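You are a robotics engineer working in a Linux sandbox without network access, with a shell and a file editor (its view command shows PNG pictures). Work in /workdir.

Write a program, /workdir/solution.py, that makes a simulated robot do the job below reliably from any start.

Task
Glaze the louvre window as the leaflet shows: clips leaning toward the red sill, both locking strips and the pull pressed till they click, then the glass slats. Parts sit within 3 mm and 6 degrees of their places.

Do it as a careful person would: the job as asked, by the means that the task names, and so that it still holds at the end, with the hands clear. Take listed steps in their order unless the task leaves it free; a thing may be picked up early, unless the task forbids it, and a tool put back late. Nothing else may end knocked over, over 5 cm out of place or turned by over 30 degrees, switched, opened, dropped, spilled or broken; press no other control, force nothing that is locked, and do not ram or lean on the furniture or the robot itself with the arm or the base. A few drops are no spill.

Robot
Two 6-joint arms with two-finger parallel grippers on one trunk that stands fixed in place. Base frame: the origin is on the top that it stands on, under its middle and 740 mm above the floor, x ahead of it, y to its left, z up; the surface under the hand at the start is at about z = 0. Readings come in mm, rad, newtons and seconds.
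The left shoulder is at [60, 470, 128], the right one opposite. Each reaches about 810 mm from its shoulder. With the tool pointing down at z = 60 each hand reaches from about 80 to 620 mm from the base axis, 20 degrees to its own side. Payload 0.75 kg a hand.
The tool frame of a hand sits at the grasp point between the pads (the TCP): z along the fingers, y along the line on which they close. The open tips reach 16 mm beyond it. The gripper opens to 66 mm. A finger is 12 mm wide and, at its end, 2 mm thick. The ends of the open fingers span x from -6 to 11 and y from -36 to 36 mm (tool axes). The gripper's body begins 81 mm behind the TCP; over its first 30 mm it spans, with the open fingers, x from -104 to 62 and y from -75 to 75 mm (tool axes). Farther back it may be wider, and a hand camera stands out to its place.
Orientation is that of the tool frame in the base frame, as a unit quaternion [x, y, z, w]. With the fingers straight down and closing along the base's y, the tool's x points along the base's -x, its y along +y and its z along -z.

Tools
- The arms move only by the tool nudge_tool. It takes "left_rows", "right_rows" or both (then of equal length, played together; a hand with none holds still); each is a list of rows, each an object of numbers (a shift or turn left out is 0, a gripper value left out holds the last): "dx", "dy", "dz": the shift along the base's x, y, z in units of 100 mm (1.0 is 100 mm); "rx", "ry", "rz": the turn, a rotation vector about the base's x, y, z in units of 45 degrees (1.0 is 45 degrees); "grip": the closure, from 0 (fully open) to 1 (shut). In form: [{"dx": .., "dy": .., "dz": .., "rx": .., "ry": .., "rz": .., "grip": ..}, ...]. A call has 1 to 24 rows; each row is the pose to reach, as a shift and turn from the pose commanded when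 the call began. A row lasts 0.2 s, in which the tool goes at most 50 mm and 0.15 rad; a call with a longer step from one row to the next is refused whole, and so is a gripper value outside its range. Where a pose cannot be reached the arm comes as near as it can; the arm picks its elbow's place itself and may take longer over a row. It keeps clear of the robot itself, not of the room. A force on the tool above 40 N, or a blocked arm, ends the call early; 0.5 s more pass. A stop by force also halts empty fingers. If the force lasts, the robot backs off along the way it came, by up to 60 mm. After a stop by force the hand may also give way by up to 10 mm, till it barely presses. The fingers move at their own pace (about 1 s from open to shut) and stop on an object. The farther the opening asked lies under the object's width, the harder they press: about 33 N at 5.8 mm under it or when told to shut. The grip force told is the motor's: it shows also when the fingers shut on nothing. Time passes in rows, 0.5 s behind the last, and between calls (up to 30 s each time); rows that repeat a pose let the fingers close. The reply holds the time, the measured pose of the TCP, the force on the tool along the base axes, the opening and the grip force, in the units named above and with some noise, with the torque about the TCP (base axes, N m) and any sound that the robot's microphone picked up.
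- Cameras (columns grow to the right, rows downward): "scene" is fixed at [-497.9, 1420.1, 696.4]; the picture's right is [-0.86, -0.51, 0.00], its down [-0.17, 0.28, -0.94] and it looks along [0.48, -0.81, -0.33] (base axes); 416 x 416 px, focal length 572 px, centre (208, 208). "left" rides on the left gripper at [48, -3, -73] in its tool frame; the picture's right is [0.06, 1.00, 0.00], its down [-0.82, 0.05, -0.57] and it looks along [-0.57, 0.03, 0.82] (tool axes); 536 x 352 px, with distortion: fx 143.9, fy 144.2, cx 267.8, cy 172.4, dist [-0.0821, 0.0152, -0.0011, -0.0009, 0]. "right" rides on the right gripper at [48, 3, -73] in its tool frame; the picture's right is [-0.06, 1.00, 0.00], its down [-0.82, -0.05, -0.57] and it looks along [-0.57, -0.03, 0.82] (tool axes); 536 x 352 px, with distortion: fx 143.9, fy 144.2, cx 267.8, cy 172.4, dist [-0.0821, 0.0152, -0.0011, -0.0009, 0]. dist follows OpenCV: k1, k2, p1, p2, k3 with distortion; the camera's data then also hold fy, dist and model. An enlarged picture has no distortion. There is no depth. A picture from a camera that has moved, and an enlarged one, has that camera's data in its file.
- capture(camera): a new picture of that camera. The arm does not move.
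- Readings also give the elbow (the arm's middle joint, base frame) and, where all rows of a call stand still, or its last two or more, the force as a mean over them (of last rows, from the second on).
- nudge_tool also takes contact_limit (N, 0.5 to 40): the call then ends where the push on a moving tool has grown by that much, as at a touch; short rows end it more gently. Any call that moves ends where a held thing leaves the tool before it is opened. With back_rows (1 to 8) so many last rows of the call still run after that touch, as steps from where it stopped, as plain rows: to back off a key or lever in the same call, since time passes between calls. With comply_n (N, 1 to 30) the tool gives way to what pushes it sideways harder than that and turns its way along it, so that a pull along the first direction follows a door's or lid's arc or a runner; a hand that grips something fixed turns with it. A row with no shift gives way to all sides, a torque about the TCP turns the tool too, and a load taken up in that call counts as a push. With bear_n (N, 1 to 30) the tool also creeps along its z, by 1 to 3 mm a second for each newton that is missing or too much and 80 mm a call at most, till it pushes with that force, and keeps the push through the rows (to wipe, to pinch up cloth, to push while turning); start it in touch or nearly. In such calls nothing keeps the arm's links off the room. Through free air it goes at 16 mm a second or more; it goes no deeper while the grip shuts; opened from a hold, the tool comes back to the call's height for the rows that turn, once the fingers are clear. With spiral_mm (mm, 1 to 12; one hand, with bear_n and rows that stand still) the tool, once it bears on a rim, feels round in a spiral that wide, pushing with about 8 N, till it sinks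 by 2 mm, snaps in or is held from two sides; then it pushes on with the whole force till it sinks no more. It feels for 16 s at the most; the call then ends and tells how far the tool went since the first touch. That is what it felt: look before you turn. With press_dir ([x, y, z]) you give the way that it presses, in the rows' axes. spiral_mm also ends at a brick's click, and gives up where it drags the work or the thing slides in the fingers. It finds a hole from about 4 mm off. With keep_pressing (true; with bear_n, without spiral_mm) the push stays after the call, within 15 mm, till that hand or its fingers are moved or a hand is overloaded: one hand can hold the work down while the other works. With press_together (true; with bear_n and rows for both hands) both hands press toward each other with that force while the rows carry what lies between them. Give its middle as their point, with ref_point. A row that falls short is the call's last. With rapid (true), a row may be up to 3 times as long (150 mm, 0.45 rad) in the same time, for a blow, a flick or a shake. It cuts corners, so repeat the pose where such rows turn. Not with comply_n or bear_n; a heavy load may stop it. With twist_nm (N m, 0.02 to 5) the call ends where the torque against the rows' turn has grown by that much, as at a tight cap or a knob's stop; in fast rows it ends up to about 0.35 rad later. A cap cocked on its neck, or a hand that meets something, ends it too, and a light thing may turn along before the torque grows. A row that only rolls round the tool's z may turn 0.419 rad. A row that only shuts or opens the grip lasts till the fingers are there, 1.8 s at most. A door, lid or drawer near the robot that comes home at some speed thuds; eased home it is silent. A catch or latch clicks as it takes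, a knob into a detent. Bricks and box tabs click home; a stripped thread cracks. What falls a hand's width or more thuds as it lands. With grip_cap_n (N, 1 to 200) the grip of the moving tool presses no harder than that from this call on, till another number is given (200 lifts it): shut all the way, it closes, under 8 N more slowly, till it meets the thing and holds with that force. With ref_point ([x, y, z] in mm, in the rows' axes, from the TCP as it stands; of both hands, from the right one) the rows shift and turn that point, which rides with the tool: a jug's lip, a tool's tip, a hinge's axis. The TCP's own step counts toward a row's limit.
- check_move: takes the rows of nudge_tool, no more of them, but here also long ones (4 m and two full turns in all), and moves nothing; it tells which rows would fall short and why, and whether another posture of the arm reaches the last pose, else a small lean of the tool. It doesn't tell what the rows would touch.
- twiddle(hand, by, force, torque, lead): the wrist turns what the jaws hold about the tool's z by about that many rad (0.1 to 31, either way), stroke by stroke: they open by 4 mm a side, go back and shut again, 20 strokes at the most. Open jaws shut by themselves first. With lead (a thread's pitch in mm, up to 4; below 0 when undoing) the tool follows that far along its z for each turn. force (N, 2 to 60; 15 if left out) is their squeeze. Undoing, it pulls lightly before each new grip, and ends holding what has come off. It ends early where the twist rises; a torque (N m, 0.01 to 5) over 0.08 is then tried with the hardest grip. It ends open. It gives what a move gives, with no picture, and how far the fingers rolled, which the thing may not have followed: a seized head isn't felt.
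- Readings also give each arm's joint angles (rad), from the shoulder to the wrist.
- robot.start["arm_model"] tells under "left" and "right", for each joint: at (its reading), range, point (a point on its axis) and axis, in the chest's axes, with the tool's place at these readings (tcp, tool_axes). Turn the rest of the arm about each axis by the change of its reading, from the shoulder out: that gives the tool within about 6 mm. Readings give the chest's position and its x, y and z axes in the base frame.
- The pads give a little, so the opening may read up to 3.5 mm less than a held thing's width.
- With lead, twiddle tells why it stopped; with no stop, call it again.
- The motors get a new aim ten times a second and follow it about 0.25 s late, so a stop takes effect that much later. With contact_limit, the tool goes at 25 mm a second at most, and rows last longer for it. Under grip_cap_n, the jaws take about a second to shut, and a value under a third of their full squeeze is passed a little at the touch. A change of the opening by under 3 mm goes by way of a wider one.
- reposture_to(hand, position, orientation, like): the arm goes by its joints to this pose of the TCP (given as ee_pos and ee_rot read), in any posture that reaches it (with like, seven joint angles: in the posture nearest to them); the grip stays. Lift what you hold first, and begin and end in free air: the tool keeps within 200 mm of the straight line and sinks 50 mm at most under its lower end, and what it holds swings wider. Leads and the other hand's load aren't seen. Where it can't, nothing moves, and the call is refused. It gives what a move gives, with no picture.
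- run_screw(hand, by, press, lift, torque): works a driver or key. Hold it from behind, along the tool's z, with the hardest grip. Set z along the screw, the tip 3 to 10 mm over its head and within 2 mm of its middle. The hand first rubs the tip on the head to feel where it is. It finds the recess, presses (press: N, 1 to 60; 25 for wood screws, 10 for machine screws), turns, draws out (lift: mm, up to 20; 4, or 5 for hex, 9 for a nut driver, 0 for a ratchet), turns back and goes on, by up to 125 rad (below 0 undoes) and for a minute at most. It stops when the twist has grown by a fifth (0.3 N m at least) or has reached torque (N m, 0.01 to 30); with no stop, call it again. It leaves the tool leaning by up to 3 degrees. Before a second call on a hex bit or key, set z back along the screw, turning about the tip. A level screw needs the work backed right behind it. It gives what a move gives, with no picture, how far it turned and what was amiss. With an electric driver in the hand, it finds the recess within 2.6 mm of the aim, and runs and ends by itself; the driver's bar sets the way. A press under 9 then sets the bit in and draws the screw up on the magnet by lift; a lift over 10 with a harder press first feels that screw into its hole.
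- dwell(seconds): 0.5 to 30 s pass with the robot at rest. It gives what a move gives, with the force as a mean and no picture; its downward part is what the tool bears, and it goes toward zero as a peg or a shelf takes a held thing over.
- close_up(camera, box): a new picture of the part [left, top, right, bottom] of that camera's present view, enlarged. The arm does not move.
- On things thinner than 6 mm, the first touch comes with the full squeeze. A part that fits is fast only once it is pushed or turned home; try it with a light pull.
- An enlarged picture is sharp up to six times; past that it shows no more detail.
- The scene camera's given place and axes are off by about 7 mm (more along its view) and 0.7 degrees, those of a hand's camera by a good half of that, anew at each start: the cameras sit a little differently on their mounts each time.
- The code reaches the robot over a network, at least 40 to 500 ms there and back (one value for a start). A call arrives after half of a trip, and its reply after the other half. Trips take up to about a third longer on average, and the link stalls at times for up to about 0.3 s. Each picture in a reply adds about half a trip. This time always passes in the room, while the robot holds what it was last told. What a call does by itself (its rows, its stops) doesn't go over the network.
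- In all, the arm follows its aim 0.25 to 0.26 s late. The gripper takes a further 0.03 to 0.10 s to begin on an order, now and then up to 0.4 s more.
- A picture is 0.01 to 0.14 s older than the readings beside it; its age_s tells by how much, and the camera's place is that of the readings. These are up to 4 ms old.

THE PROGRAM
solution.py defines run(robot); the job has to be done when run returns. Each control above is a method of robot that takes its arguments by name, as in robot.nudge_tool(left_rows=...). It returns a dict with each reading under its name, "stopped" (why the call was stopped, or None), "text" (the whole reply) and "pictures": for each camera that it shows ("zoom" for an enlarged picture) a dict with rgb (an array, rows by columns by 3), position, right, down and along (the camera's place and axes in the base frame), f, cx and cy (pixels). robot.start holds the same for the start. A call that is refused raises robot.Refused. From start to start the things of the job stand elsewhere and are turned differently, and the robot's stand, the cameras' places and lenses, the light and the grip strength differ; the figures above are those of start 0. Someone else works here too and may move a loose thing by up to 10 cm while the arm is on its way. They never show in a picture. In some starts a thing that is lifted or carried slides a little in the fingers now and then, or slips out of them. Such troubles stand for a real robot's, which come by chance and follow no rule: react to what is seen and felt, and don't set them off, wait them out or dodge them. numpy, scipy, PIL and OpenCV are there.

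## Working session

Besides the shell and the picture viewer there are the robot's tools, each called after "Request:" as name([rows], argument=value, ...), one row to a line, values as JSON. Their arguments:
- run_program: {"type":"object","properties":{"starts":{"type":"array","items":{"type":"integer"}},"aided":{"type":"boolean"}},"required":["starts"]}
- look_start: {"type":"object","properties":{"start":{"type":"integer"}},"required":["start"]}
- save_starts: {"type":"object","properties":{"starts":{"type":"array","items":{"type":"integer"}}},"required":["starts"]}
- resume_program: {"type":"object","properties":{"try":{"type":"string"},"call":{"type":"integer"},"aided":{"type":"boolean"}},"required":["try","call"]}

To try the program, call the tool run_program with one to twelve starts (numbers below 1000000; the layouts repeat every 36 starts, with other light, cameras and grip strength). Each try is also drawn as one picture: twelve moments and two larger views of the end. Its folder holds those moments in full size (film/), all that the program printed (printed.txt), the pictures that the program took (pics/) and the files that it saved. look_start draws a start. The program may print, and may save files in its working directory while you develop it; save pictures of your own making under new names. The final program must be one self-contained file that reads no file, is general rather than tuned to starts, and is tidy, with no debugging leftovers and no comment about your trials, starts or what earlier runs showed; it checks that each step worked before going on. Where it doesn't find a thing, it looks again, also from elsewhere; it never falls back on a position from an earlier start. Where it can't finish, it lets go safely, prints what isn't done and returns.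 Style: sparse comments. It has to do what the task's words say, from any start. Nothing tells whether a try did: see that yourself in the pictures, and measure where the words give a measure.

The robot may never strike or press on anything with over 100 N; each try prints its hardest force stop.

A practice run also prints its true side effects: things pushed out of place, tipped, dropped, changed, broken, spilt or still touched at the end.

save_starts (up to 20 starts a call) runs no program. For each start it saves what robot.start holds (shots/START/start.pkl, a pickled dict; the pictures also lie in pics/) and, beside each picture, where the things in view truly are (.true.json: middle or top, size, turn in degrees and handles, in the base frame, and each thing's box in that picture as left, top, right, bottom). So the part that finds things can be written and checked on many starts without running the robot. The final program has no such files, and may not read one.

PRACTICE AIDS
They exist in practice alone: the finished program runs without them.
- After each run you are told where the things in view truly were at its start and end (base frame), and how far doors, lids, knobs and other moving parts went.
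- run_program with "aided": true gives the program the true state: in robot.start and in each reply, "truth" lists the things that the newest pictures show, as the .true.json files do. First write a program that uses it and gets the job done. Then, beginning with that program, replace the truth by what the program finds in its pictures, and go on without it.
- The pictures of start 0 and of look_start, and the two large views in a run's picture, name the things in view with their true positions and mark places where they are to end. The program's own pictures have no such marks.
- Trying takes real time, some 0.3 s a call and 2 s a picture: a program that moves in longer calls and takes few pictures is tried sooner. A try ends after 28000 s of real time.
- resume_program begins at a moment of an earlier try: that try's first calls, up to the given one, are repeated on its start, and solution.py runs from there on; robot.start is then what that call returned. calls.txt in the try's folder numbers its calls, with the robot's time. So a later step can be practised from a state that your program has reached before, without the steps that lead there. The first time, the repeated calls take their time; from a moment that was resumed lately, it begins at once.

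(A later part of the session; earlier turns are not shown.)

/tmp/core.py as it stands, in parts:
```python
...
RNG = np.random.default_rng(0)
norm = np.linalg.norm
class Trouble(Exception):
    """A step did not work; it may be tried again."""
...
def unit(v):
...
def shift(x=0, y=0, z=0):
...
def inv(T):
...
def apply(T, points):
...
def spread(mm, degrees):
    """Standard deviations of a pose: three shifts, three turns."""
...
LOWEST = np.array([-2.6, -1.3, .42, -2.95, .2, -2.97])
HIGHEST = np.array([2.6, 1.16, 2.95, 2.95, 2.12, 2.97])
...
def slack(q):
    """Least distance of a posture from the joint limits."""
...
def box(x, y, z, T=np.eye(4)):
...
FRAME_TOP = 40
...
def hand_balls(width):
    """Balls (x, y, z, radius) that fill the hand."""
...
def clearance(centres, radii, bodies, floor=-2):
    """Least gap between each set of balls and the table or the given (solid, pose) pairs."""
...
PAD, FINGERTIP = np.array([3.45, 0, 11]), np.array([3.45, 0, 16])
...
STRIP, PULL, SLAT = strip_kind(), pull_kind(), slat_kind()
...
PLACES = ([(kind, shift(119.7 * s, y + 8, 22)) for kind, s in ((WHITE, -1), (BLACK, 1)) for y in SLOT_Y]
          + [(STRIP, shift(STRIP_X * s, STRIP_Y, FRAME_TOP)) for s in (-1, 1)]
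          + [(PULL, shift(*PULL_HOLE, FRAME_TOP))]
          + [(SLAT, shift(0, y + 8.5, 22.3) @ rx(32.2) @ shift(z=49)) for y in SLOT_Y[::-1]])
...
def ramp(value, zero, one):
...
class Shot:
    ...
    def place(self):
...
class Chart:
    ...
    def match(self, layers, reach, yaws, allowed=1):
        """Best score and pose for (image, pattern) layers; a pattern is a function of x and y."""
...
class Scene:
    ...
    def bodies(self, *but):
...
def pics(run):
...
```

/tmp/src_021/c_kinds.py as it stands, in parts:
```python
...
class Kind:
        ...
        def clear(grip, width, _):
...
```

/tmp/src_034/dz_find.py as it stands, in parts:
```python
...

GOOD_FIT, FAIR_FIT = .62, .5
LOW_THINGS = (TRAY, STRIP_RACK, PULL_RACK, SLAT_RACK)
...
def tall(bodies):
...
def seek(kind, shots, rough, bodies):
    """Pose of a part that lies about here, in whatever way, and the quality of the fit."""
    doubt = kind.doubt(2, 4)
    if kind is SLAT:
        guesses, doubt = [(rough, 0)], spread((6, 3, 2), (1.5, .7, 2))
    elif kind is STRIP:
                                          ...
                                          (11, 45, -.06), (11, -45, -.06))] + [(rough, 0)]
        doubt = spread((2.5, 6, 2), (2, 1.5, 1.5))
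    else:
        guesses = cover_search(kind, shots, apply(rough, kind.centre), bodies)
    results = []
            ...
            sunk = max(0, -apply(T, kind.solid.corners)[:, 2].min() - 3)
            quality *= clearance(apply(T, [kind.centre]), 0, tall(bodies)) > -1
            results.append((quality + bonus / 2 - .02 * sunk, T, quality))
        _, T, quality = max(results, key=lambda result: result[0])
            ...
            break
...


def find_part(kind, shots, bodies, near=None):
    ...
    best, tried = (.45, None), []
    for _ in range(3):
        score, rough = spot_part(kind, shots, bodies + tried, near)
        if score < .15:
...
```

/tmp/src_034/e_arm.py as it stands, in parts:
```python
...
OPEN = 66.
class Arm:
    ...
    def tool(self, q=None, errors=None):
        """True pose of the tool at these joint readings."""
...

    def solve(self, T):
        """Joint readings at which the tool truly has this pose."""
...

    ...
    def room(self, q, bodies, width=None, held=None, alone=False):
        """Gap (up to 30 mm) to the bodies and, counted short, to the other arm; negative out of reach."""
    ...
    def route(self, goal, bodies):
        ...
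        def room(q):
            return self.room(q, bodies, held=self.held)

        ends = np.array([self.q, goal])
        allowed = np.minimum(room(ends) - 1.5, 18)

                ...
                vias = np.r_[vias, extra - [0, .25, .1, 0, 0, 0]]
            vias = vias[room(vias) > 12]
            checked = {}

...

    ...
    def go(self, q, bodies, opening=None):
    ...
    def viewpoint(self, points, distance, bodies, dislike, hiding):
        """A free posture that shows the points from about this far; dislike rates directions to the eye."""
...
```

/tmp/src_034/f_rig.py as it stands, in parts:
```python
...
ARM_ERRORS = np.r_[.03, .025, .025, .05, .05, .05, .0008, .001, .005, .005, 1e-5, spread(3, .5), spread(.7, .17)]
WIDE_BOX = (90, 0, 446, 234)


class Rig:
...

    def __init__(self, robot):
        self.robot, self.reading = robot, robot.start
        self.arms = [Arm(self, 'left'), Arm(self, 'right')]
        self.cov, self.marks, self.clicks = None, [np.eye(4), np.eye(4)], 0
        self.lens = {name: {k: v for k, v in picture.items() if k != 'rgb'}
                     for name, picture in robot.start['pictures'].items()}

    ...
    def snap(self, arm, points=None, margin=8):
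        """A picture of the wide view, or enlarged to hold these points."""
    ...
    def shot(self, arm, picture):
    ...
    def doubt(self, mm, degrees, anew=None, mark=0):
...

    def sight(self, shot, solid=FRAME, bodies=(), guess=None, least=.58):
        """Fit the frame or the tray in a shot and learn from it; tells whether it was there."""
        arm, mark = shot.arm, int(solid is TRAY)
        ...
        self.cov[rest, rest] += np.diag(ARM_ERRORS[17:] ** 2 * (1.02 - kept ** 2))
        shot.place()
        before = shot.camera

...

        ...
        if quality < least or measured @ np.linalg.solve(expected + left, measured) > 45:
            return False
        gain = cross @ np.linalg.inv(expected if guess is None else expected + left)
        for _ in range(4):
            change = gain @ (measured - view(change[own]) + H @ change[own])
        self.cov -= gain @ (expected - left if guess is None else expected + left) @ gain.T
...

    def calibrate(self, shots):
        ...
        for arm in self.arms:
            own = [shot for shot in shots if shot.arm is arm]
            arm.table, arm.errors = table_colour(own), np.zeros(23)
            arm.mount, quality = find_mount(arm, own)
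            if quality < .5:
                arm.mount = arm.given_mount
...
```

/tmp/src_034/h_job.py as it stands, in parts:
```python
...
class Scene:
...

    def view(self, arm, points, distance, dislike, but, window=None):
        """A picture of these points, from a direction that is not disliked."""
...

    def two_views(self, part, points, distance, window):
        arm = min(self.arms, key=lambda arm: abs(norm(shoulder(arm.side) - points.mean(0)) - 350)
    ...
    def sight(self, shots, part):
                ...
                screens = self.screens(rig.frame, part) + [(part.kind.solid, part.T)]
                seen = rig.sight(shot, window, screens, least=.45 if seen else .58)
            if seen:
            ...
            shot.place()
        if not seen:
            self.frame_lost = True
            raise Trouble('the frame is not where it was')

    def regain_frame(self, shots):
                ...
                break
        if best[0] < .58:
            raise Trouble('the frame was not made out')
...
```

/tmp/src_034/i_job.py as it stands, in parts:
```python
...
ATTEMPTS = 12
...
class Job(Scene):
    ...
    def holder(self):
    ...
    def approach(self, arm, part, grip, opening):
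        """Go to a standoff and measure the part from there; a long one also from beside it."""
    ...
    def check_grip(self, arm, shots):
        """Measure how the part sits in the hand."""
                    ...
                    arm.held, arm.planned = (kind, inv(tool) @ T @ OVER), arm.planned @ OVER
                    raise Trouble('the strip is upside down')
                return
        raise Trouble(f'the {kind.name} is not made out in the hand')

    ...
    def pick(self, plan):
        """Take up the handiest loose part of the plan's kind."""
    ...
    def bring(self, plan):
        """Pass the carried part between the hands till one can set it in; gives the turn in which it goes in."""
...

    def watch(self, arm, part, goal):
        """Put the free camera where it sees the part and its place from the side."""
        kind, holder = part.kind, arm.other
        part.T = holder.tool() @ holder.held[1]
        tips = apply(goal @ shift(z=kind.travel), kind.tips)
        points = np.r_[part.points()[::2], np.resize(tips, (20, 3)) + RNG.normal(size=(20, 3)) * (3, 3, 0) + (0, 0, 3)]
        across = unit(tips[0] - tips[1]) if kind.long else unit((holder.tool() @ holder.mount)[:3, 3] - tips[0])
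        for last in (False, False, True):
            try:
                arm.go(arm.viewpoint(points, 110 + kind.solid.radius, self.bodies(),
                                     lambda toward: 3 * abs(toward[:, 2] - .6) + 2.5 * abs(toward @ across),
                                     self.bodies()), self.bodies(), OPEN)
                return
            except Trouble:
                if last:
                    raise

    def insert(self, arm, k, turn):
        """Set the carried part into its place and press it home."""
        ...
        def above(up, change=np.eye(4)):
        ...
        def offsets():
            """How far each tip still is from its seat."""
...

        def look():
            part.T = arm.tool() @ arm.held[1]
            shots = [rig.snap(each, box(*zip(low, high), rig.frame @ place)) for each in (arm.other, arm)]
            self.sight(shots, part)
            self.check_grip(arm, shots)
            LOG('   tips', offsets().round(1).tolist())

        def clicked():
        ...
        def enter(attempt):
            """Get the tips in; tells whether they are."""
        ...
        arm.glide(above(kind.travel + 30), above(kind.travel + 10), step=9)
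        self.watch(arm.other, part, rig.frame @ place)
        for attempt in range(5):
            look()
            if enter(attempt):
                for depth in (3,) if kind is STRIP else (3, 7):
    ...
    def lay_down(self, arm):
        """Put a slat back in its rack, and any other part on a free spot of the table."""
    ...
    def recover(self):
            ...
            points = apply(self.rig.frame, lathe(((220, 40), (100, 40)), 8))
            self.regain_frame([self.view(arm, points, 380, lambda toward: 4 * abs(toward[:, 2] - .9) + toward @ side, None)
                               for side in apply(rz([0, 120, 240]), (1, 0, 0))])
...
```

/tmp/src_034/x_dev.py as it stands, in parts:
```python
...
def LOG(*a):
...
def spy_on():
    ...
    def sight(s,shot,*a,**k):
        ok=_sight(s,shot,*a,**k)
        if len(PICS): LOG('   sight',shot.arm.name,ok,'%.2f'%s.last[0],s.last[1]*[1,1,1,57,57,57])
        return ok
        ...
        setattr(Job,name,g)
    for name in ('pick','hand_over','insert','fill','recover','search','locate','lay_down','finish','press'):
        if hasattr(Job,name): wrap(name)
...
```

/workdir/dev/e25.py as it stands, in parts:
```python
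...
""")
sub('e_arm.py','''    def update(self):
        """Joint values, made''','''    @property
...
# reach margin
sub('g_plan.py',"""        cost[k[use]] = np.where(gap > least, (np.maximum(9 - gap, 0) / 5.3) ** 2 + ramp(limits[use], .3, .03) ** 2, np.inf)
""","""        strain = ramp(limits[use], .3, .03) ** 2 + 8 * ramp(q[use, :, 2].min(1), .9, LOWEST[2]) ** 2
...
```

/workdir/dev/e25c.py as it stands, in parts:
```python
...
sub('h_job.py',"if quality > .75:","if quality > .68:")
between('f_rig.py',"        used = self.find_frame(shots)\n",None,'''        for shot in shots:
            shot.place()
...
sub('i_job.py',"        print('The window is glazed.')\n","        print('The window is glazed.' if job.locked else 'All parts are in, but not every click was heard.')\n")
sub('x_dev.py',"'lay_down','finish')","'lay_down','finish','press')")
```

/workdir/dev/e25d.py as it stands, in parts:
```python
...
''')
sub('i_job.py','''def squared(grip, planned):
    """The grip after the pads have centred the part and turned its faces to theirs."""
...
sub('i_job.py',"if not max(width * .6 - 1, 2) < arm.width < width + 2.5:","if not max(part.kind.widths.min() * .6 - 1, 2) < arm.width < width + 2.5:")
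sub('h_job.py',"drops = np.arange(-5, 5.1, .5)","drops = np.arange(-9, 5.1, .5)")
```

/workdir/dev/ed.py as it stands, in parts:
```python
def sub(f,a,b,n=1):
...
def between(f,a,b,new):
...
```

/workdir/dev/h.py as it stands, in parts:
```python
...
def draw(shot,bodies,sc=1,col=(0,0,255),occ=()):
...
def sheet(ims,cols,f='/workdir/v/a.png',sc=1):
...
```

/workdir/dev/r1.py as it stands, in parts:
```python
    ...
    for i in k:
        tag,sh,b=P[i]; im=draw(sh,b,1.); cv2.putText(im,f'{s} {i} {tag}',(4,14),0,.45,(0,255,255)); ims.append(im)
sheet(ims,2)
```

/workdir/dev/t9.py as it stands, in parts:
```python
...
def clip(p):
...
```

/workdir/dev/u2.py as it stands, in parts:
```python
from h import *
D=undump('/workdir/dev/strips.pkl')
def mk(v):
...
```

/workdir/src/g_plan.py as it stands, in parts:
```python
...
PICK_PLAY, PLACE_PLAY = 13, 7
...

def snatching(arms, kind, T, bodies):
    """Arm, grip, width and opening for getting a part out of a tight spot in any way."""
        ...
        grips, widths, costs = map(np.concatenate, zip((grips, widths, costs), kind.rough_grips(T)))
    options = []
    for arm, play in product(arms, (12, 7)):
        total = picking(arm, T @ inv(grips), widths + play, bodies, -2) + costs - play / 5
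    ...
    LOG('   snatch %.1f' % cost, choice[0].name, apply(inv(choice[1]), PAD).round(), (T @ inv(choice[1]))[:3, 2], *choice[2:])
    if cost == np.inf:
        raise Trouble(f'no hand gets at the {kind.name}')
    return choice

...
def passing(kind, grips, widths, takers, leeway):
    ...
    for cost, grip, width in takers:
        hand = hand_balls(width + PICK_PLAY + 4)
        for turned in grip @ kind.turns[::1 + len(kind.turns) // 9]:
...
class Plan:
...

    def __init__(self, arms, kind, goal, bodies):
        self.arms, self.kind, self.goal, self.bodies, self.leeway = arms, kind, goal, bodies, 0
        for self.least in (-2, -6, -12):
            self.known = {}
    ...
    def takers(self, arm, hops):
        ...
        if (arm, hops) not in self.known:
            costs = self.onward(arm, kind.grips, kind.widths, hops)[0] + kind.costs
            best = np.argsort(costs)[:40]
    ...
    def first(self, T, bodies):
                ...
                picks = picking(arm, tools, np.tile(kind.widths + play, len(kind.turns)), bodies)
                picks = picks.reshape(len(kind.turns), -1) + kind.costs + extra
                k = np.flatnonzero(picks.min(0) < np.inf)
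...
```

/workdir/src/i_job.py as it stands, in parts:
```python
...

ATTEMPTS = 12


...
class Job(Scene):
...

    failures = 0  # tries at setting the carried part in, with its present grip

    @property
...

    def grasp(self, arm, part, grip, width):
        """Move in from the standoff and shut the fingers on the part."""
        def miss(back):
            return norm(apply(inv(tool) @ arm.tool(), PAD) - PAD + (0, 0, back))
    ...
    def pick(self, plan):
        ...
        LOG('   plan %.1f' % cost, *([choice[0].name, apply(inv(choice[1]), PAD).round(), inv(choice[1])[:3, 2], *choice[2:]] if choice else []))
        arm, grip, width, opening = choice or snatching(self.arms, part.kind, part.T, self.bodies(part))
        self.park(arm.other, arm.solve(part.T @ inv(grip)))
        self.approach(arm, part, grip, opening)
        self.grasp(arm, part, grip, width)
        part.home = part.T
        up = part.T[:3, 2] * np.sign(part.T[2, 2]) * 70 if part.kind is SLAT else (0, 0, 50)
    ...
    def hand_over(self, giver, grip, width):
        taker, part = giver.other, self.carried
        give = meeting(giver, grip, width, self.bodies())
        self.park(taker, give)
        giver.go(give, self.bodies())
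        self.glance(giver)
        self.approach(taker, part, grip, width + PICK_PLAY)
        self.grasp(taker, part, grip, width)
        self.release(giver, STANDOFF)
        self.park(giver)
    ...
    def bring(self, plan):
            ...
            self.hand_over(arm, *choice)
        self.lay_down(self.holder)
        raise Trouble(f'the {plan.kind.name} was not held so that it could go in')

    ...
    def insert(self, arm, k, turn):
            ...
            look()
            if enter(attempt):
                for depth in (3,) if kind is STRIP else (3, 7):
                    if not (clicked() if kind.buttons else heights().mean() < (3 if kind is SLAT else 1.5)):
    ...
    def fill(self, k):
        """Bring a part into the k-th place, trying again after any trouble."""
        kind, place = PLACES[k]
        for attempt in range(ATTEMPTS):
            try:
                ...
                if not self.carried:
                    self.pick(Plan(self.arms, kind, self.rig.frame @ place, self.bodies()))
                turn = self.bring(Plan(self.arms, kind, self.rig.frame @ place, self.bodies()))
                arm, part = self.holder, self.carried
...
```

View /workdir/v/a.png

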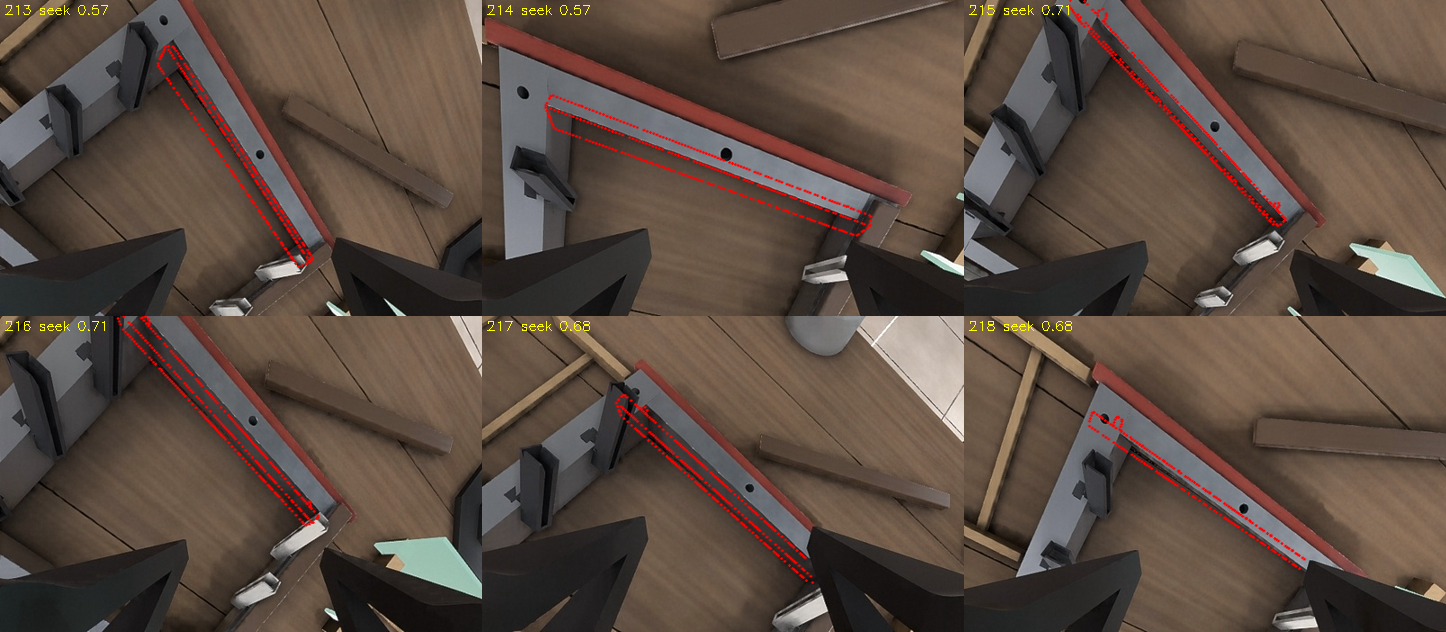

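```bash
cd /workdir/dev; cat > /tmp/e4.py <<'EOF'
import sys; sys.path.insert(0,'/workdir/dev')
from ed import *
# false strips
sub('dz_find.py','''            quality *= clearance(apply(T, [kind.centre]), 0, tall(bodies)) > -1
''','''            quality *= clearance(apply(T, core), 0, tall(bodies)) > -1
''')
sub('dz_find.py','''    doubt = kind.doubt(2, 4)
    if kind is SLAT:''','''    doubt, core = kind.doubt(2, 4), [kind.centre]
    if kind is SLAT:''')
sub('dz_find.py','''        doubt = spread((2.5, 6, 2), (2, 1.5, 1.5))
''','''        doubt, core = spread((2.5, 6, 2), (2, 1.5, 1.5)), [(0, y, 6) for y in range(-132, 133, 22)]
''')
sub('dz_find.py','''    for _ in range(3):
        score, rough = spot_part''','''    for _ in range(4):
        score, rough = spot_part''')
# routes from or to the edge of the joint range
sub('e_arm.py','''            return self.room(q, bodies, held=self.held)

        ends = np.array([self.q, goal])
''','''            return self.room(np.clip(q, LOWEST + 1e-3, HIGHEST - 1e-3), bodies, held=self.held)

        if slack(goal) < -.06:
            raise Trouble(f'the {self.name} arm does not reach')
        ends = np.array([self.q, goal])
''')
sub('e_arm.py','vias = vias[room(vias) > 12]','vias = vias[(room(vias) > 12) & (slack(vias) > 0)]')
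sub('f_rig.py','''            own = [shot for shot in shots if shot.arm is arm]
''','''            own = [shot for shot in shots if shot.arm is arm]
            if len(own) < 3:
                raise Trouble(f'the {arm.name} arm could not look round')
''')
# hand-over: the taker's fingers must be clear as they shut
sub('g_plan.py','hand = hand_balls(width + PICK_PLAY + 4)','hand = np.r_[hand_balls(width + 4)[:24], hand_balls(width + PICK_PLAY + 4)]')
# grips like those tried before cost more
sub('g_plan.py','''    def __init__(self, arms, kind, goal, bodies):
''','''    def __init__(self, arms, kind, goal, bodies, tried):
''')
sub('g_plan.py','''        for self.least in (-2, -6, -12):''','''        self.costs = kind.costs + repeats(kind, kind.grips, tried)
        for self.least in (-2, -6, -12):''')
sub('g_plan.py','hops)[0] + kind.costs','hops)[0] + self.costs')
sub('g_plan.py','-1) + kind.costs + extra','-1) + self.costs + extra')
sub('g_plan.py','''def snatching(arms, kind, T, bodies):''','''def repeats(kind, grips, tried):
    """Extra cost of grips that are like those already tried."""
    marks, cost = PAD - np.array([(0, 0, 0), (0, 0, 30)]), np.zeros(len(grips))
    for grip in tried:
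        gaps = norm(apply(inv(grips), marks) - apply(inv(grip @ kind.turns), marks)[:, None], axis=-1)
        cost += 1.5 * np.exp(-(gaps.max(-1).min(0) / 12) ** 2)
    return cost


def snatching(arms, kind, T, bodies, tried):''')
sub('g_plan.py','''    options = []
    for arm, play in product(arms, (12, 7)):''','''    costs, options = costs + repeats(kind, grips, tried), []
    for arm, play in product(arms, (12, 7)):''')
sub('i_job.py','snatching(self.arms, part.kind, part.T, self.bodies(part))','snatching(self.arms, part.kind, part.T, self.bodies(part), self.failed)')
sub('i_job.py','''    failures = 0  # tries at setting the carried part in, with its present grip
''','''    def __init__(self, robot):
        super().__init__(robot)
        self.failures = 0  # tries at going on with the present grip
        self.failed = []  # grips that did not work, for the present place
''')
between('i_job.py','    def grasp(self','        def miss','''    def take(self, arm, part, grip, width, opening):
        self.failed.append(grip)
        self.approach(arm, part, grip, opening)
        self.grasp(arm, part, grip, width)
        self.failed.pop()

    def grasp(self, arm, part, grip, width):
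        """Move in from the standoff and shut the fingers on the part."""
''')
sub('i_job.py','''        self.approach(arm, part, grip, opening)
        self.grasp(arm, part, grip, width)
        part.home''','''        self.take(arm, part, grip, width, opening)
        part.home''')
sub('i_job.py','''        self.approach(taker, part, grip, width + PICK_PLAY)
        self.grasp(taker, part, grip, width)
''','''        self.take(taker, part, grip, width, width + PICK_PLAY)
''')
sub('i_job.py','''        taker, part = giver.other, self.carried
''','''        taker, part = giver.other, self.carried
        self.failures += 1
''')
sub('i_job.py','''            if cost == np.inf:
                break
            if not hops:''','''            if cost == np.inf or self.failures >= GRIP_TRIES:
                break
            if not hops:''')
sub('i_job.py','''        self.lay_down(self.holder)
        raise Trouble(f'the {plan''','''        self.failed.append(self.holder.planned)
        self.lay_down(self.holder)
        raise Trouble(f'the {plan''')
sub('i_job.py','ATTEMPTS = 12\n','ATTEMPTS, GRIP_TRIES = 16, 3\n')
sub('i_job.py','''            look()
            if enter(attempt):''','''            look()
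            if kind is STRIP and apply(above(0), box((-1.5, 8.4), (-10.5, 10.5), (16,)))[:, 2].min() < FRAME_TOP - 3:
                self.failures = GRIP_TRIES
                raise Trouble('the fingers reach too far round the strip')
            if enter(attempt):''')
sub('i_job.py','''        kind, place = PLACES[k]
        for attempt in range(ATTEMPTS):''','''        def plan():
            return Plan(self.arms, kind, self.rig.frame @ place, self.bodies(), self.failed)

        (kind, place), self.failed = PLACES[k], []
        for attempt in range(ATTEMPTS):''')
sub('i_job.py','self.pick(Plan(self.arms, kind, self.rig.frame @ place, self.bodies()))','self.pick(plan())')
sub('i_job.py','self.bring(Plan(self.arms, kind, self.rig.frame @ place, self.bodies()))','self.bring(plan())')
EOF
python3 /tmp/e4.py; OMP_NUM_THREADS=1 python3 p3.py | awk '{print $1,$NF}' | tr '\n' ' '; cd ..; grep -E '^(!!|> fill|   (bring|plan|snatch|examine))' runs/034_start164/log.txt | cut -c1-110 | awk '/fill .* 6$/{exit} {print}'; for s in 148 152; do grep -B8 '!!  the frame is not' runs/034_start$s/log.txt | cut -c1-130; done
```

```text
0 [] 1 [] 2 [] 3 [] 4 [] 5 [] 6 [] 7 [] 8 [] 9 [] 10 [] 11 [] 12 [] 13 [] 14 [] 15 [] 16 [] 17 [] 18 [] 19 [] 20 [] 21 [] 22 [] 23 [] 24 [] 25 [] 26 [] 27 [] 28 [] 29 [] 30 [] 31 [] 32 [] 33 [] 34 [] 35 [] > fill #28 t54 cpu36 0
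   plan 5.3 right [  8. -19.  33.] [-0. -1.  0.] 15 28
   bring right [ inf 5.31]
   bring left [0.3]
> fill #71 t176 cpu39 1
   plan 5.4 right [  8. -19.  33.] [-0. -1.  0.] 15 28
   bring right [ inf 5.31]
   bring left [0.3]
> fill #114 t275 cpu43 2
   plan inf
   snatch -1.3 right [  7. -22.  40.] [ 0.09 -0.12 -0.99] 20.0 32.0
!!  the white clip had to be moved into the open
   plan 5.3 right [  8. -19.  33.] [-0. -1.  0.] 15 28
   bring right [ inf 5.59]
   bring left [0.76]
> fill #178 t425 cpu49 3
   plan 5.5 right [ -8. -19.  33.] [-0.   -0.98 -0.17] 15 28
   bring right [ inf 5.35]
   bring left [0.82]
!!  the black clip is not made out in the hand
   examine 0.71 [ 0.88  1.81  2.15  1.89  0.23 -0.07] pic 56
   bring left [2.82]
!!  the black clip is not made out in the hand
   examine 0.70 [ 0.77  0.51  5.75  1.35 -0.12  0.02] pic 75
   bring left [4.85]
!!  the black clip does not go in
   examine 0.74 [-0.2   4.29 -0.63  0.75 -0.46  0.31] pic 92
   bring left [6.8 inf]
!!  the frame is not where it was
   examine 0.81 [ 0.39  4.85 -0.62  0.98 -0.86  0.29] pic 102
   bring left [8.78  inf]
> fill #407 t935 cpu68 4
   plan 5.7 right [ -8. -19.  33.] [-0. -1.  0.] 15 28
   bring right [ inf 5.57]
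   bring left [0.75]
> fill #451 t1033 cpu71 5
   plan 5.9 right [ -7. -19.  33.] [-0.   -0.98 -0.17] 15 28
   bring right [ inf 5.65]
   bring left [0.76]
   #123 l insert w14.1 z74.2 miss [ 0.4 -0.2  3.9] [0.  0.4 0.3] F [ 6. -2. 11.]
   heights [1.09]
   #124 l insert w14.1 z74.5 miss [-0.   0.1  0.3] [ 0. -0.  0.] F [-2.  1. -0.]
   #126 l back_off w22.2 z108.0 miss [ 0.4 -0.2 -0.2] [-0.1  0.2  0.1] F [ 1. -0. -6.]
   sight left True 0.91 [ 0.3   0.08  0.56  0.08  0.06 -0.01]
   sight right False 0.45 [ 0.11 -0.38  0.45 -0.01 -0.26  0.13]
   sight left True 0.92 [-0.02  0.11  0.09  0.04  0.01  0.01]
   sight right False 0.39 [-0.07 -0.53  1.03  0.01 -0.25  0.11]
!!  the frame is not where it was
   #411 r insert w24.6 z60.4 miss [-0.   0.1  3.3] [ 0.2 -0.2 -0.1] F [-1.  5.  9.]
   heights [0.3]
   #412 r insert w24.6 z60.4 miss [-0.1 -0.1 -0. ] [ 0.  0. -0.] F [ 1. -6. -3.]
   #414 r back_off w32.4 z88.3 miss [-0.1 -0.9 -2.6] [ 0.4 -0.  -0.1] F [ 2. 16. -1.]
   sight right True 0.75 [-0.57 -0.2  -0.3   0.01  0.03  0.02]
   sight left False 0.42 [ 0.18  0.28 -0.14 -0.21 -0.17  0.19]
   sight right True 0.75 [-0.01 -0.    0.   -0.    0.    0.  ]
   sight left False 0.41 [ 0.12  0.15  0.02 -0.2  -0.16  0.2 ]
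!!  the frame is not where it was
```

```bash
cd /workdir; sed -n '/fill #178/,/fill #407/p' runs/034_start164/log.txt | awk '/> insert/{n++} n>=1' | grep -v 'sight' | cut -c1-125 | head -70
```

```text
> insert #206 t491 cpu52 left 3
   #209 l insert w13.9 z106.8 miss [-0.5  0.2  0.3] [-0.  0. -0.] F [ 0. -2.  4.]
   fit check_grip black clip q 0.64 d [-2.99 -0.14  0.53] [-1.43  0.5  -0.6 ] pic 46
   tips [[-1.9, -4.5, 30.7]]
   #213 l enter_pegs w13.9 z102.1 miss [-0.3  0.2  0.4] [-0.2  0.   0.1] F [  6. -16.   0.]
   #214 l settle w13.9 z97.3 miss [-0.6  0.4 -1. ] [-0.   0.   0.3] F [ 2. -8.  3.]
   #215 l settle w13.9 z97.5 miss [-0.1  0.6 -0.7] [-0.1 -0.1  0.1] F [-2.  5. -0.]
   #216 l enter_pegs w13.9 z95.9 miss [ 0.6 -0.9  5.2] [ 0.4 -0.4 -0. ] F [ 1. -4.  8.]
   heights [22.38]
   #217 l enter_pegs w13.9 z96.1 miss [ 0.9 -1.4  5.3] [ 0.5 -0.5 -0.3] F [-5. 15.  1.]
   wiggled [22.64]
   #218 l enter_pegs w13.9 z96.2 miss [ 1.5 -0.9  5.4] [ 0.6 -0.4 -0.1] F [-6. 14.  2.]
   wiggled [22.69]
   #219 l enter_pegs w13.8 z96.2 miss [ 1.9 -1.4  5.4] [ 0.5 -0.5 -0.4] F [  6. -17.   2.]
   wiggled [22.72]
   #220 l insert w13.8 z106.5 miss [-0.2 -1.2  1.1] [ 0.2 -0.1  0.1] F [-1.  0. -2.]
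   fit check_grip black clip q 0.69 d [-0.38 -0.   -0.17] [ 0.07  0.77 -1.01] pic 49
   tips [[3.2, 1.8, 33.3]]
   #223 l enter_pegs w13.8 z99.1 miss [-0.1  1.7 -2.7] [-0.5  0.2 -0.2] F [-4.  8.  0.]
   #224 l settle w13.8 z97.7 miss [ 0.   0.1 -0.6] [ 0.   0.1 -0. ] F [ 3. -8.  3.]
   #225 l enter_pegs w13.8 z95.9 miss [ 1.4 -0.5  5.1] [ 0.1 -0.6 -0.1] F [ 1. -1.  7.]
   heights [22.31]
   #226 l enter_pegs w13.8 z95.9 miss [ 1.3 -1.3  5. ] [ 0.6 -0.4 -0.2] F [-6. 16.  0.]
   wiggled [22.34]
   #227 l enter_pegs w13.8 z95.9 miss [ 1.6 -0.3  5.1] [ 0.5 -0.4 -0.3] F [-6. 14.  2.]
   wiggled [22.38]
   #228 l enter_pegs w13.8 z96.1 miss [ 1.8 -0.8  5.2] [ 0.4 -0.4  0.1] F [  6. -17.   3.]
   wiggled [22.45]
   #229 l insert w13.8 z105.2 miss [ 0.2 -0.7 -0.5] [-0.   0.   0.1] F [-1.  1. -0.]
   fit check_grip black clip q 0.58 d [-0.27  0.02 -0.12] [ 0.2   0.92 -1.17] pic 52
   fit check_grip black clip q 0.50 d [-0.72  0.13 -0.57] [ 0.8   0.78 -1.39] pic 54
!!  the black clip is not made out in the hand
> recover #231 t543 cpu53
   #233 l back_off w13.8 z155.3 miss [ 0.2 -0.3  0.8] [ 0.2 -0.  -0.3] F [-7. 17. -0.]
   examine 0.71 [ 0.88  1.81  2.15  1.89  0.23 -0.07] pic 56
   bring left [2.82]
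> insert #236 t554 cpu54 left 3
   #241 l insert w13.8 z105.1 miss [0.5 0.7 0.1] [-0.1 -0.  -0.1] F [ 2. -2.  5.]
   fit check_grip black clip q 0.64 d [-0.53 -0.   -1.18] [-1.93  0.94 -1.11] pic 59
   tips [[-2.2, -1.3, 29.4]]
   #245 l enter_pegs w13.8 z102.9 miss [ 0.  -0.2  1.1] [0.  0.1 0. ] F [ 1. -3.  3.]
   #246 l settle w13.8 z98.8 miss [-0.1 -0.1  0.5] [0.1 0.1 0.2] F [-0. -2.  5.]
   #247 l enter_pegs w13.8 z95.8 miss [ 0.7 -1.   5. ] [ 0.3 -0.5  0.3] F [ 2. -5.  9.]
   heights [22.18]
   #248 l enter_pegs w13.8 z95.8 miss [ 0.4 -0.7  5. ] [ 0.6 -0.5 -0.2] F [-4. 15.  0.]
   wiggled [22.35]
   #249 l enter_pegs w13.8 z95.8 miss [ 1.  -0.6  5. ] [ 0.5 -0.4 -0.4] F [-6. 16.  1.]
   wiggled [22.26]
   #250 l enter_pegs w13.8 z95.6 miss [ 0.8 -0.9  4.8] [ 0.5 -0.7 -0.4] F [  7. -17.   1.]
   wiggled [22.22]
   #251 l insert w13.8 z107.3 miss [-0.6 -0.5  1.9] [0.2 0.1 0.2] F [ 0. -1. -1.]
   fit check_grip black clip q 0.65 d [-0.29  0.18 -0.18] [ 0.23  0.96 -1.29] pic 62
   tips [[1.7, 1.3, 34.4]]
   #254 l enter_pegs w13.8 z103.8 miss [ 0.2 -0.3  1.9] [ 0.1 -0.1 -0.1] F [-4. 11. -0.]
   #255 l settle w13.8 z96.3 miss [-0.9  0.3 -2.1] [0.2 0.1 0.1] F [ 0. -1.  2.]
   #256 l settle w13.8 z97.6 miss [-0.5  0.1 -0.8] [0.1 0.  0.2] F [-4. 15. -0.]
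   #257 l enter_pegs w13.8 z96.0 miss [ 0.6 -1.1  5.1] [ 0.5 -0.4  0. ] F [ 1. -4.  8.]
   heights [22.3]
   #258 l enter_pegs w13.8 z95.9 miss [ 1.1 -0.6  5. ] [ 0.4 -0.5 -0.2] F [-2. 10.  1.]
   wiggled [22.31]
   #259 l enter_pegs w13.8 z96.0 miss [ 0.8 -1.   5.1] [ 0.4 -0.4  0.2] F [-6. 15.  2.]
   wiggled [22.34]
   #260 l enter_pegs w13.8 z95.9 miss [ 1.7 -0.5  5. ] [ 0.6 -0.6 -0.4] F [  6. -17.   1.]
   wiggled [22.35]
   #261 l insert w13.8 z106.1 miss [-0.  -0.4  0.6] [0.  0.  0.1] F [ 0. -0. -0.]
   fit check_grip black clip q 0.63 d [-0.11  0.13 -0.76] [ 0.78  0.7  -1.36] pic 65
   tips [[1.9, 2.9, 32.9]]
   #264 l enter_pegs w13.8 z102.6 miss [-0.7 -0.3 -0. ] [ 0.3 -0.1  0. ] F [-6. 16. -0.]
   #265 l settle w13.8 z99.8 miss [-0.3 -0.5  0.6] [ 0.1 -0.1  0.1] F [-5. 14. -0.]
   #266 l enter_pegs w13.8 z96.0 miss [ 0.5 -1.1  4.3] [ 0.4 -0.3 -0.1] F [ 1. -4.  8.]
```

```bash
cd /workdir/dev; python3 - <<'EOF'
from h import *
P=pics('034_start164')
ims=[]
for i in (46,47,49,50,59,60,92,93):
    tag,s,b=P[i]; im=draw(s,b,1); cv2.putText(im,f'{i} {tag}',(4,14),0,.45,(0,255,255)); ims.append(im)
sheet(ims,3)
EOF
sed -n '/fill #178/,/fill #407/p' ../runs/034_start164/log.txt | awk '/> insert/{n++} n>=5' | grep -v 'sight' | cut -c1-125 | head -30
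```

```text
> insert #392 t902 cpu67 left 3
   #395 l insert w13.8 z106.6 miss [-1.1 -0.7 -0.4] [0.  0.1 0.2] F [ 1. -4.  4.]
   fit check_grip black clip q 0.86 d [-1.93 -0.1   1.08] [-0.69  1.5  -2.22] pic 104
   tips [[0.7, -4.1, 30.5]]
   #399 l enter_pegs w13.8 z104.7 miss [ 0.1 -0.2  3.1] [0.3 0.1 0.1] F [  4. -16.   0.]
   #400 l settle w13.8 z98.4 miss [ 0.4 -0.   0.3] [ 0.1 -0.2 -0.1] F [ 2. -2.  5.]
   #401 l enter_pegs w13.8 z88.9 miss [-1.  -0.1 -1.8] [-0.1  0.1  0.4] F [ 1. -0.  3.]
   heights [15.11]
   #402 l insert w13.8 z73.6 miss [ 0.5 -0.1  2.9] [-0.  -0.2 -0. ] F [ 1. -6.  8.]
   heights [-0.03]
   #403 l insert w13.8 z73.5 miss [-0.1 -0.  -0. ] [-0.  -0.   0.1] F [-0.  1. -2.]
   #405 l back_off w21.8 z104.1 miss [-0.5 -0.7  0.5] [ 0.1 -0.  -0.1] F [ 0.  1. -6.]
END 3 0.81 off 0.6 apart 1.1 turned 0.9 [ 0.43 -0.4  -0.53 -0.27  0.29 -0.76] 0 pic 106
== mark k4 call 407
> fill #407 t935 cpu68 4
```

View /workdir/v/a.png

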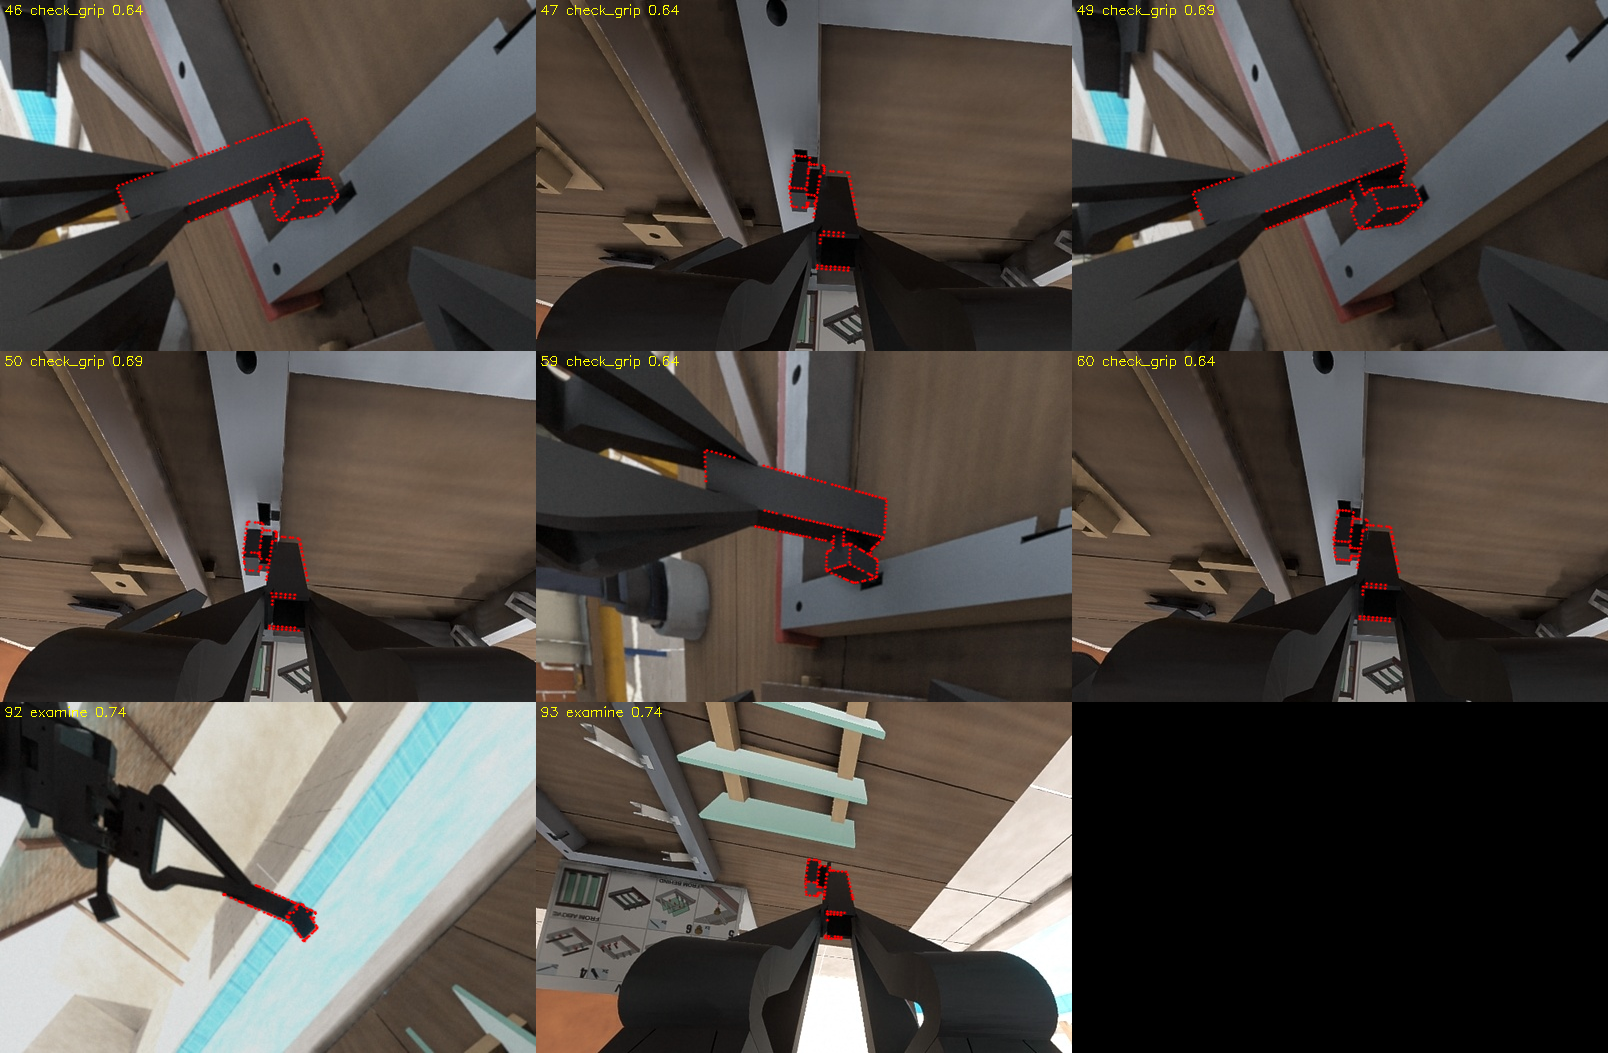

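```bash
cd /workdir; cat > dev/u7.py <<'EOF'
import re,glob,numpy as np,collections
rows=[]
for f in sorted(glob.glob('/workdir/runs/0[2-9][0-9]_*/log.txt')):
    if int(f.split('/')[-2][:3])<24: continue
    k=None
    for l in open(f):
        m=re.match(r'> insert .* (\d+)$',l)
        if m: k=int(m.group(1)); att=0
        if l.startswith(('> fill','> recover')): k=None
        if k is None: continue
        m=re.match(r'   fit check_grip .* q (\S+)',l)
        if m: q=float(m.group(1))
        m=re.match(r'   (heights|wiggled) \[([^\]]*)\]',l)
        if m and k in (0,1,2,3,4,5,8):
            h=float(m.group(2)); tr=22 if k<6 else 9
            if m.group(1)=='heights' and 'enter_pegs' in prev: rows.append([f.split('/')[-2],k,att,q,0,h<tr-2.2]); att+=1
            elif m.group(1)=='wiggled': rows[-1][4]+=1; rows[-1][5]=h<tr-2.2
        prev=l
for name,ks in (('white',(0,1,2)),('black',(3,4,5)),('pull',(8,))):
    for first in (True,False):
        r=[x for x in rows if x[1] in ks and (x[2]==0)==first]
        print(name,'first' if first else 'later',sorted(collections.Counter((x[4],x[5]) for x in r).items()))
r=[x for x in rows if x[1]<6 and x[2]==0]
for lo,hi in ((.6,.68),(.68,.74),(.74,.8),(.8,.86),(.86,1.1)):
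    s=[x for x in r if lo<=x[3]<hi]; print(lo,len(s),'direct %.2f'%np.mean([x[4]==0 for x in s]),'ok %.2f'%np.mean([x[5] for x in s]))
print([(x[0],x[1],x[2],x[3]) for x in rows if not x[5]])
EOF
python3 dev/u7.py; sed -n '/insert #206/,/#213/p;/insert #236/,/#245/p;/insert #392/,/#399/p' runs/034_start164/log.txt | grep sight
```

```text
   sight left True 0.83 [ 1.93  1.12  0.51  0.19 -0.21 -0.13]
   sight left True 0.89 [ 0.13 -0.02  0.01  0.03 -0.04 -0.04]
   sight right True 0.60 [ 0.17 -1.1  -0.72 -0.11 -0.24 -0.35]
   sight left True 0.84 [ 0.34  0.27 -0.24  0.06 -0.14 -0.03]
   sight left True 0.89 [-0.41  0.08  0.03  0.05  0.01  0.02]
   sight right True 0.49 [ 0.37 -0.59 -0.93 -0.   -0.06 -0.19]
   sight left True 0.85 [ 0.62  0.55  0.61  0.04  0.01 -0.01]
   sight right True 0.77 [-1.38 -2.55  1.17 -0.4  -0.07  0.06]Traceback (most recent call last):
  File "/workdir/dev/u7.py", line 17, in <module>
    elif m.group(1)=='wiggled': rows[-1][4]+=1; rows[-1][5]=h<tr-2.2
                                ~~~~^^^^
IndexError: list index out of range
```

```bash
cd /workdir; sed -i "s/and 'enter_pegs' in prev/and ('enter_pegs' in prev or ' enter ' in prev)/; s/<24: continue/<27: continue/" dev/u7.py; python3 dev/u7.py
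```

```text
white first [((0, True), 41), ((1, True), 10), ((2, True), 2), ((3, False), 1), ((3, True), 1)]
white later [((0, True), 1)]
black first [((0, True), 46), ((1, True), 4), ((2, True), 4), ((3, False), 5)]
black later [((3, False), 9)]
pull first [((0, True), 16), ((1, True), 2)]
pull later []
0.6 15 direct 0.60 ok 0.67
0.68 13 direct 0.69 ok 1.00
0.74 27 direct 0.81 ok 0.96
0.8 30 direct 0.73 ok 1.00
0.86 29 direct 0.86 ok 1.00
[('034_start147', 3, 0, 0.63), ('034_start160', 0, 0, 0.77), ('034_start164', 3, 0, 0.64), ('034_start164', 3, 1, 0.69), ('034_start164', 3, 0, 0.64), ('034_start164', 3, 1, 0.65), ('034_start164', 3, 2, 0.63), ('034_start164', 3, 3, 0.63), ('034_start164', 3, 0, 0.67), ('034_start164', 3, 1, 0.65), ('034_start164', 3, 2, 0.62), ('034_start164', 3, 3, 0.66), ('034_start164', 3, 4, 0.65), ('034_start164', 3, 0, 0.66), ('034_start164', 3, 1, 0.64)]
```

```bash
cd /workdir/dev; cat > /tmp/e5.py <<'EOF'
import sys; sys.path.insert(0,'/workdir/dev')
from ed import *
sub('f_rig.py','learn from it; tells whether it was there.','learn from it; gives the quality, or 0 if it was not there.')
sub('f_rig.py','> 45:\n            return False','> 45:\n            return 0')
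sub('f_rig.py','        shot.place()\n        return True','        shot.place()\n        return quality')
sub('f_rig.py','guess=None, least=.58):','guess=None, least=SIGHTED):')
sub('f_rig.py','WIDE_BOX = (90, 0, 446, 234)\n','WIDE_BOX = (90, 0, 446, 234)\nSIGHTED = .58\n')
sub('h_job.py','least=.45 if seen else .58)','least=.45 if seen else SIGHTED)')
sub('h_job.py','''        if not seen:
            self.frame_lost = True
            raise Trouble('the frame is not where it was')
''','''        self.frame_lost = not seen
        if not seen:
            raise Trouble('the frame is not where it was')
        return seen
''')
sub('h_job.py','if best[0] < .58:','if best[0] < SIGHTED:')
sub('i_job.py','''                    raise Trouble('the strip is upside down')
                return
''','''                    raise Trouble('the strip is upside down')
                return quality
''')
between('i_job.py','    def watch(self','    def insert(self','''    def watch(self, arm, part, goal):
        """Put the free camera where it sees the part and its place from the side, and not as it did lately."""
        def dislike(toward):
            return (3 * abs(toward[:, 2] - .6) + 2.5 * abs(toward @ across)
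                    + sum(2 * ramp(toward @ side, .7, 1) for side in self.sides[-3:]))

        kind, holder = part.kind, arm.other
        part.T = holder.tool() @ holder.held[1]
        tips = apply(goal @ shift(z=kind.travel), kind.tips)
        points = np.r_[part.points()[::2], np.resize(tips, (20, 3)) + RNG.normal(size=(20, 3)) * (3, 3, 0) + (0, 0, 3)]
        across = unit(tips[0] - tips[1]) if kind.long else unit(holder.eye() - tips[0])
        self.face(arm, points, 110 + kind.solid.radius, dislike)
        self.sides.append(unit(arm.eye() - points.mean(0)))

''')
between('h_job.py','    def view(self','    def two_views','''    def face(self, arm, points, distance, dislike, *but):
        """Bring a camera to where it sees these points, from a direction that is not disliked."""
        for last in (False, False, True):
            try:
                return arm.go(arm.viewpoint(points, distance, self.bodies(), dislike, self.bodies(*but)), self.bodies(), OPEN)
            except Trouble:
                if last:
                    raise

    def view(self, arm, points, distance, dislike, part=None, window=None):
        self.face(arm, points, distance, dislike, part)
        return self.rig.snap(arm, points if window is None else window)

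''')
sub('e_arm.py','''    def solve(self, T):''','''    def eye(self):
        return (self.tool() @ self.mount)[:3, 3]

    def solve(self, T):''')
sub('i_job.py','+ toward @ side, None)','+ toward @ side)')
sub('i_job.py','''            self.sight(shots, part)
            self.check_grip(arm, shots)
            LOG('   tips', offsets().round(1).tolist())
''','''            frame, grip = self.sight(shots, part), self.check_grip(arm, shots)
            LOG('   tips', offsets().round(1).tolist())
            return frame > SIGHTED and grip > CLEAR_FIT

        def take_aim():
            """Look from the side, and from another one too if that view is not clear."""
            with suppress(Trouble):
                self.watch(arm.other, part, rig.frame @ place)
                if look():
                    return
            self.watch(arm.other, part, rig.frame @ place)
            look()
''')
sub('i_job.py','''        def look():
''','''        def look():
            """Measure the frame and the grip with both cameras; tells whether they were seen clearly."""
''')
sub('i_job.py','''        self.watch(arm.other, part, rig.frame @ place)
        for attempt in range(5):
            look()
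''','''        for attempt in range(5):
            take_aim()
''')
sub('dz_find.py','GOOD_FIT, FAIR_FIT = .62, .5','CLEAR_FIT, GOOD_FIT, FAIR_FIT = .7, .62, .5')
sub('i_job.py','''        self.failed = []  # grips that did not work, for the present place
''','''        self.failed, self.sides = [], []  # for the present place: grips that did not work, sides that it was watched from
''')
sub('i_job.py','(kind, place), self.failed = PLACES[k], []','(kind, place), self.failed, self.sides = PLACES[k], [], []')
sub('x_dev.py',"shot.arm.name,ok,","shot.arm.name,bool(ok),")
sub('x_dev.py',"'lay_down','finish','press')","'lay_down','finish','press','watch')")
EOF
python3 /tmp/e5.py; cd ..; ./mkres.sh 034_start172 1 3
```

```text
2289 solution.py
== mark k1 call 73
```

Request:
resume_program(try="034_start172", call=73)

```text
start 172: the program ran to its end; ended at 524 s after 152 calls; force stops 0; side effects: none; picture: runs/035_start172/film.png
truly, at the start (base frame, mm): louvre window frame middle [346.0, 102.0, 20.0], turned 1.0 degrees; slat clip middle [413.0, -316.0, 12.0], turned 56.0 degrees; slat clip middle [318.0, -210.0, 15.0], turned 102.0 degrees; slat clip middle [148.0, -252.0, 11.0], turned -68.0 degrees; slat clip middle [128.0, -121.0, 11.0], turned -60.0 degrees; slat clip middle [156.0, -355.0, 11.0], turned -6.0 degrees; slat clip middle [615.0, -238.0, 11.0], turned -20.0 degrees; glass slat middle [255.0, 415.0, 51.0], turned -90.0 degrees; glass slat middle [315.0, 415.0, 51.0], turned -90.0 degrees; glass slat middle [375.0, 415.0, 51.0], turned -90.0 degrees; locking strip middle [355.0, -108.0, 16.0], turned -90.0 degrees; locking strip middle [355.0, -162.0, 16.0], turned -90.0 degrees; brass pull middle [302.0, -411.0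, 18.0], turned -27.0 degrees; leaflet middle [684.0, 65.0, 133.0], turned -92.0 degrees
truly, at the end (base frame, mm): louvre window frame middle [346.0, 102.0, 20.0], turned 2.0 degrees; slat clip middle [228.0, 109.0, 52.0], turned 2.0 degrees; slat clip middle [226.0, 184.0, 52.0], turned 2.0 degrees; slat clip middle [229.0, 34.0, 52.0], turned 2.0 degrees; slat clip middle [128.0, -121.0, 11.0], turned -60.0 degrees; slat clip middle [156.0, -355.0, 11.0], turned -6.0 degrees; slat clip middle [615.0, -238.0, 11.0], turned -20.0 degrees; glass slat middle [255.0, 415.0, 51.0], turned -90.0 degrees; glass slat middle [315.0, 415.0, 51.0], turned -90.0 degrees; glass slat middle [375.0, 415.0, 51.0], turned -90.0 degrees; locking strip middle [355.0, -108.0, 16.0], turned -90.0 degrees; locking strip middle [355.0, -162.0, 16.0], turned -90.0 degrees; brass pull middle [302.0, -411.0, 18.0], turned -27.0 degrees
done 0
```

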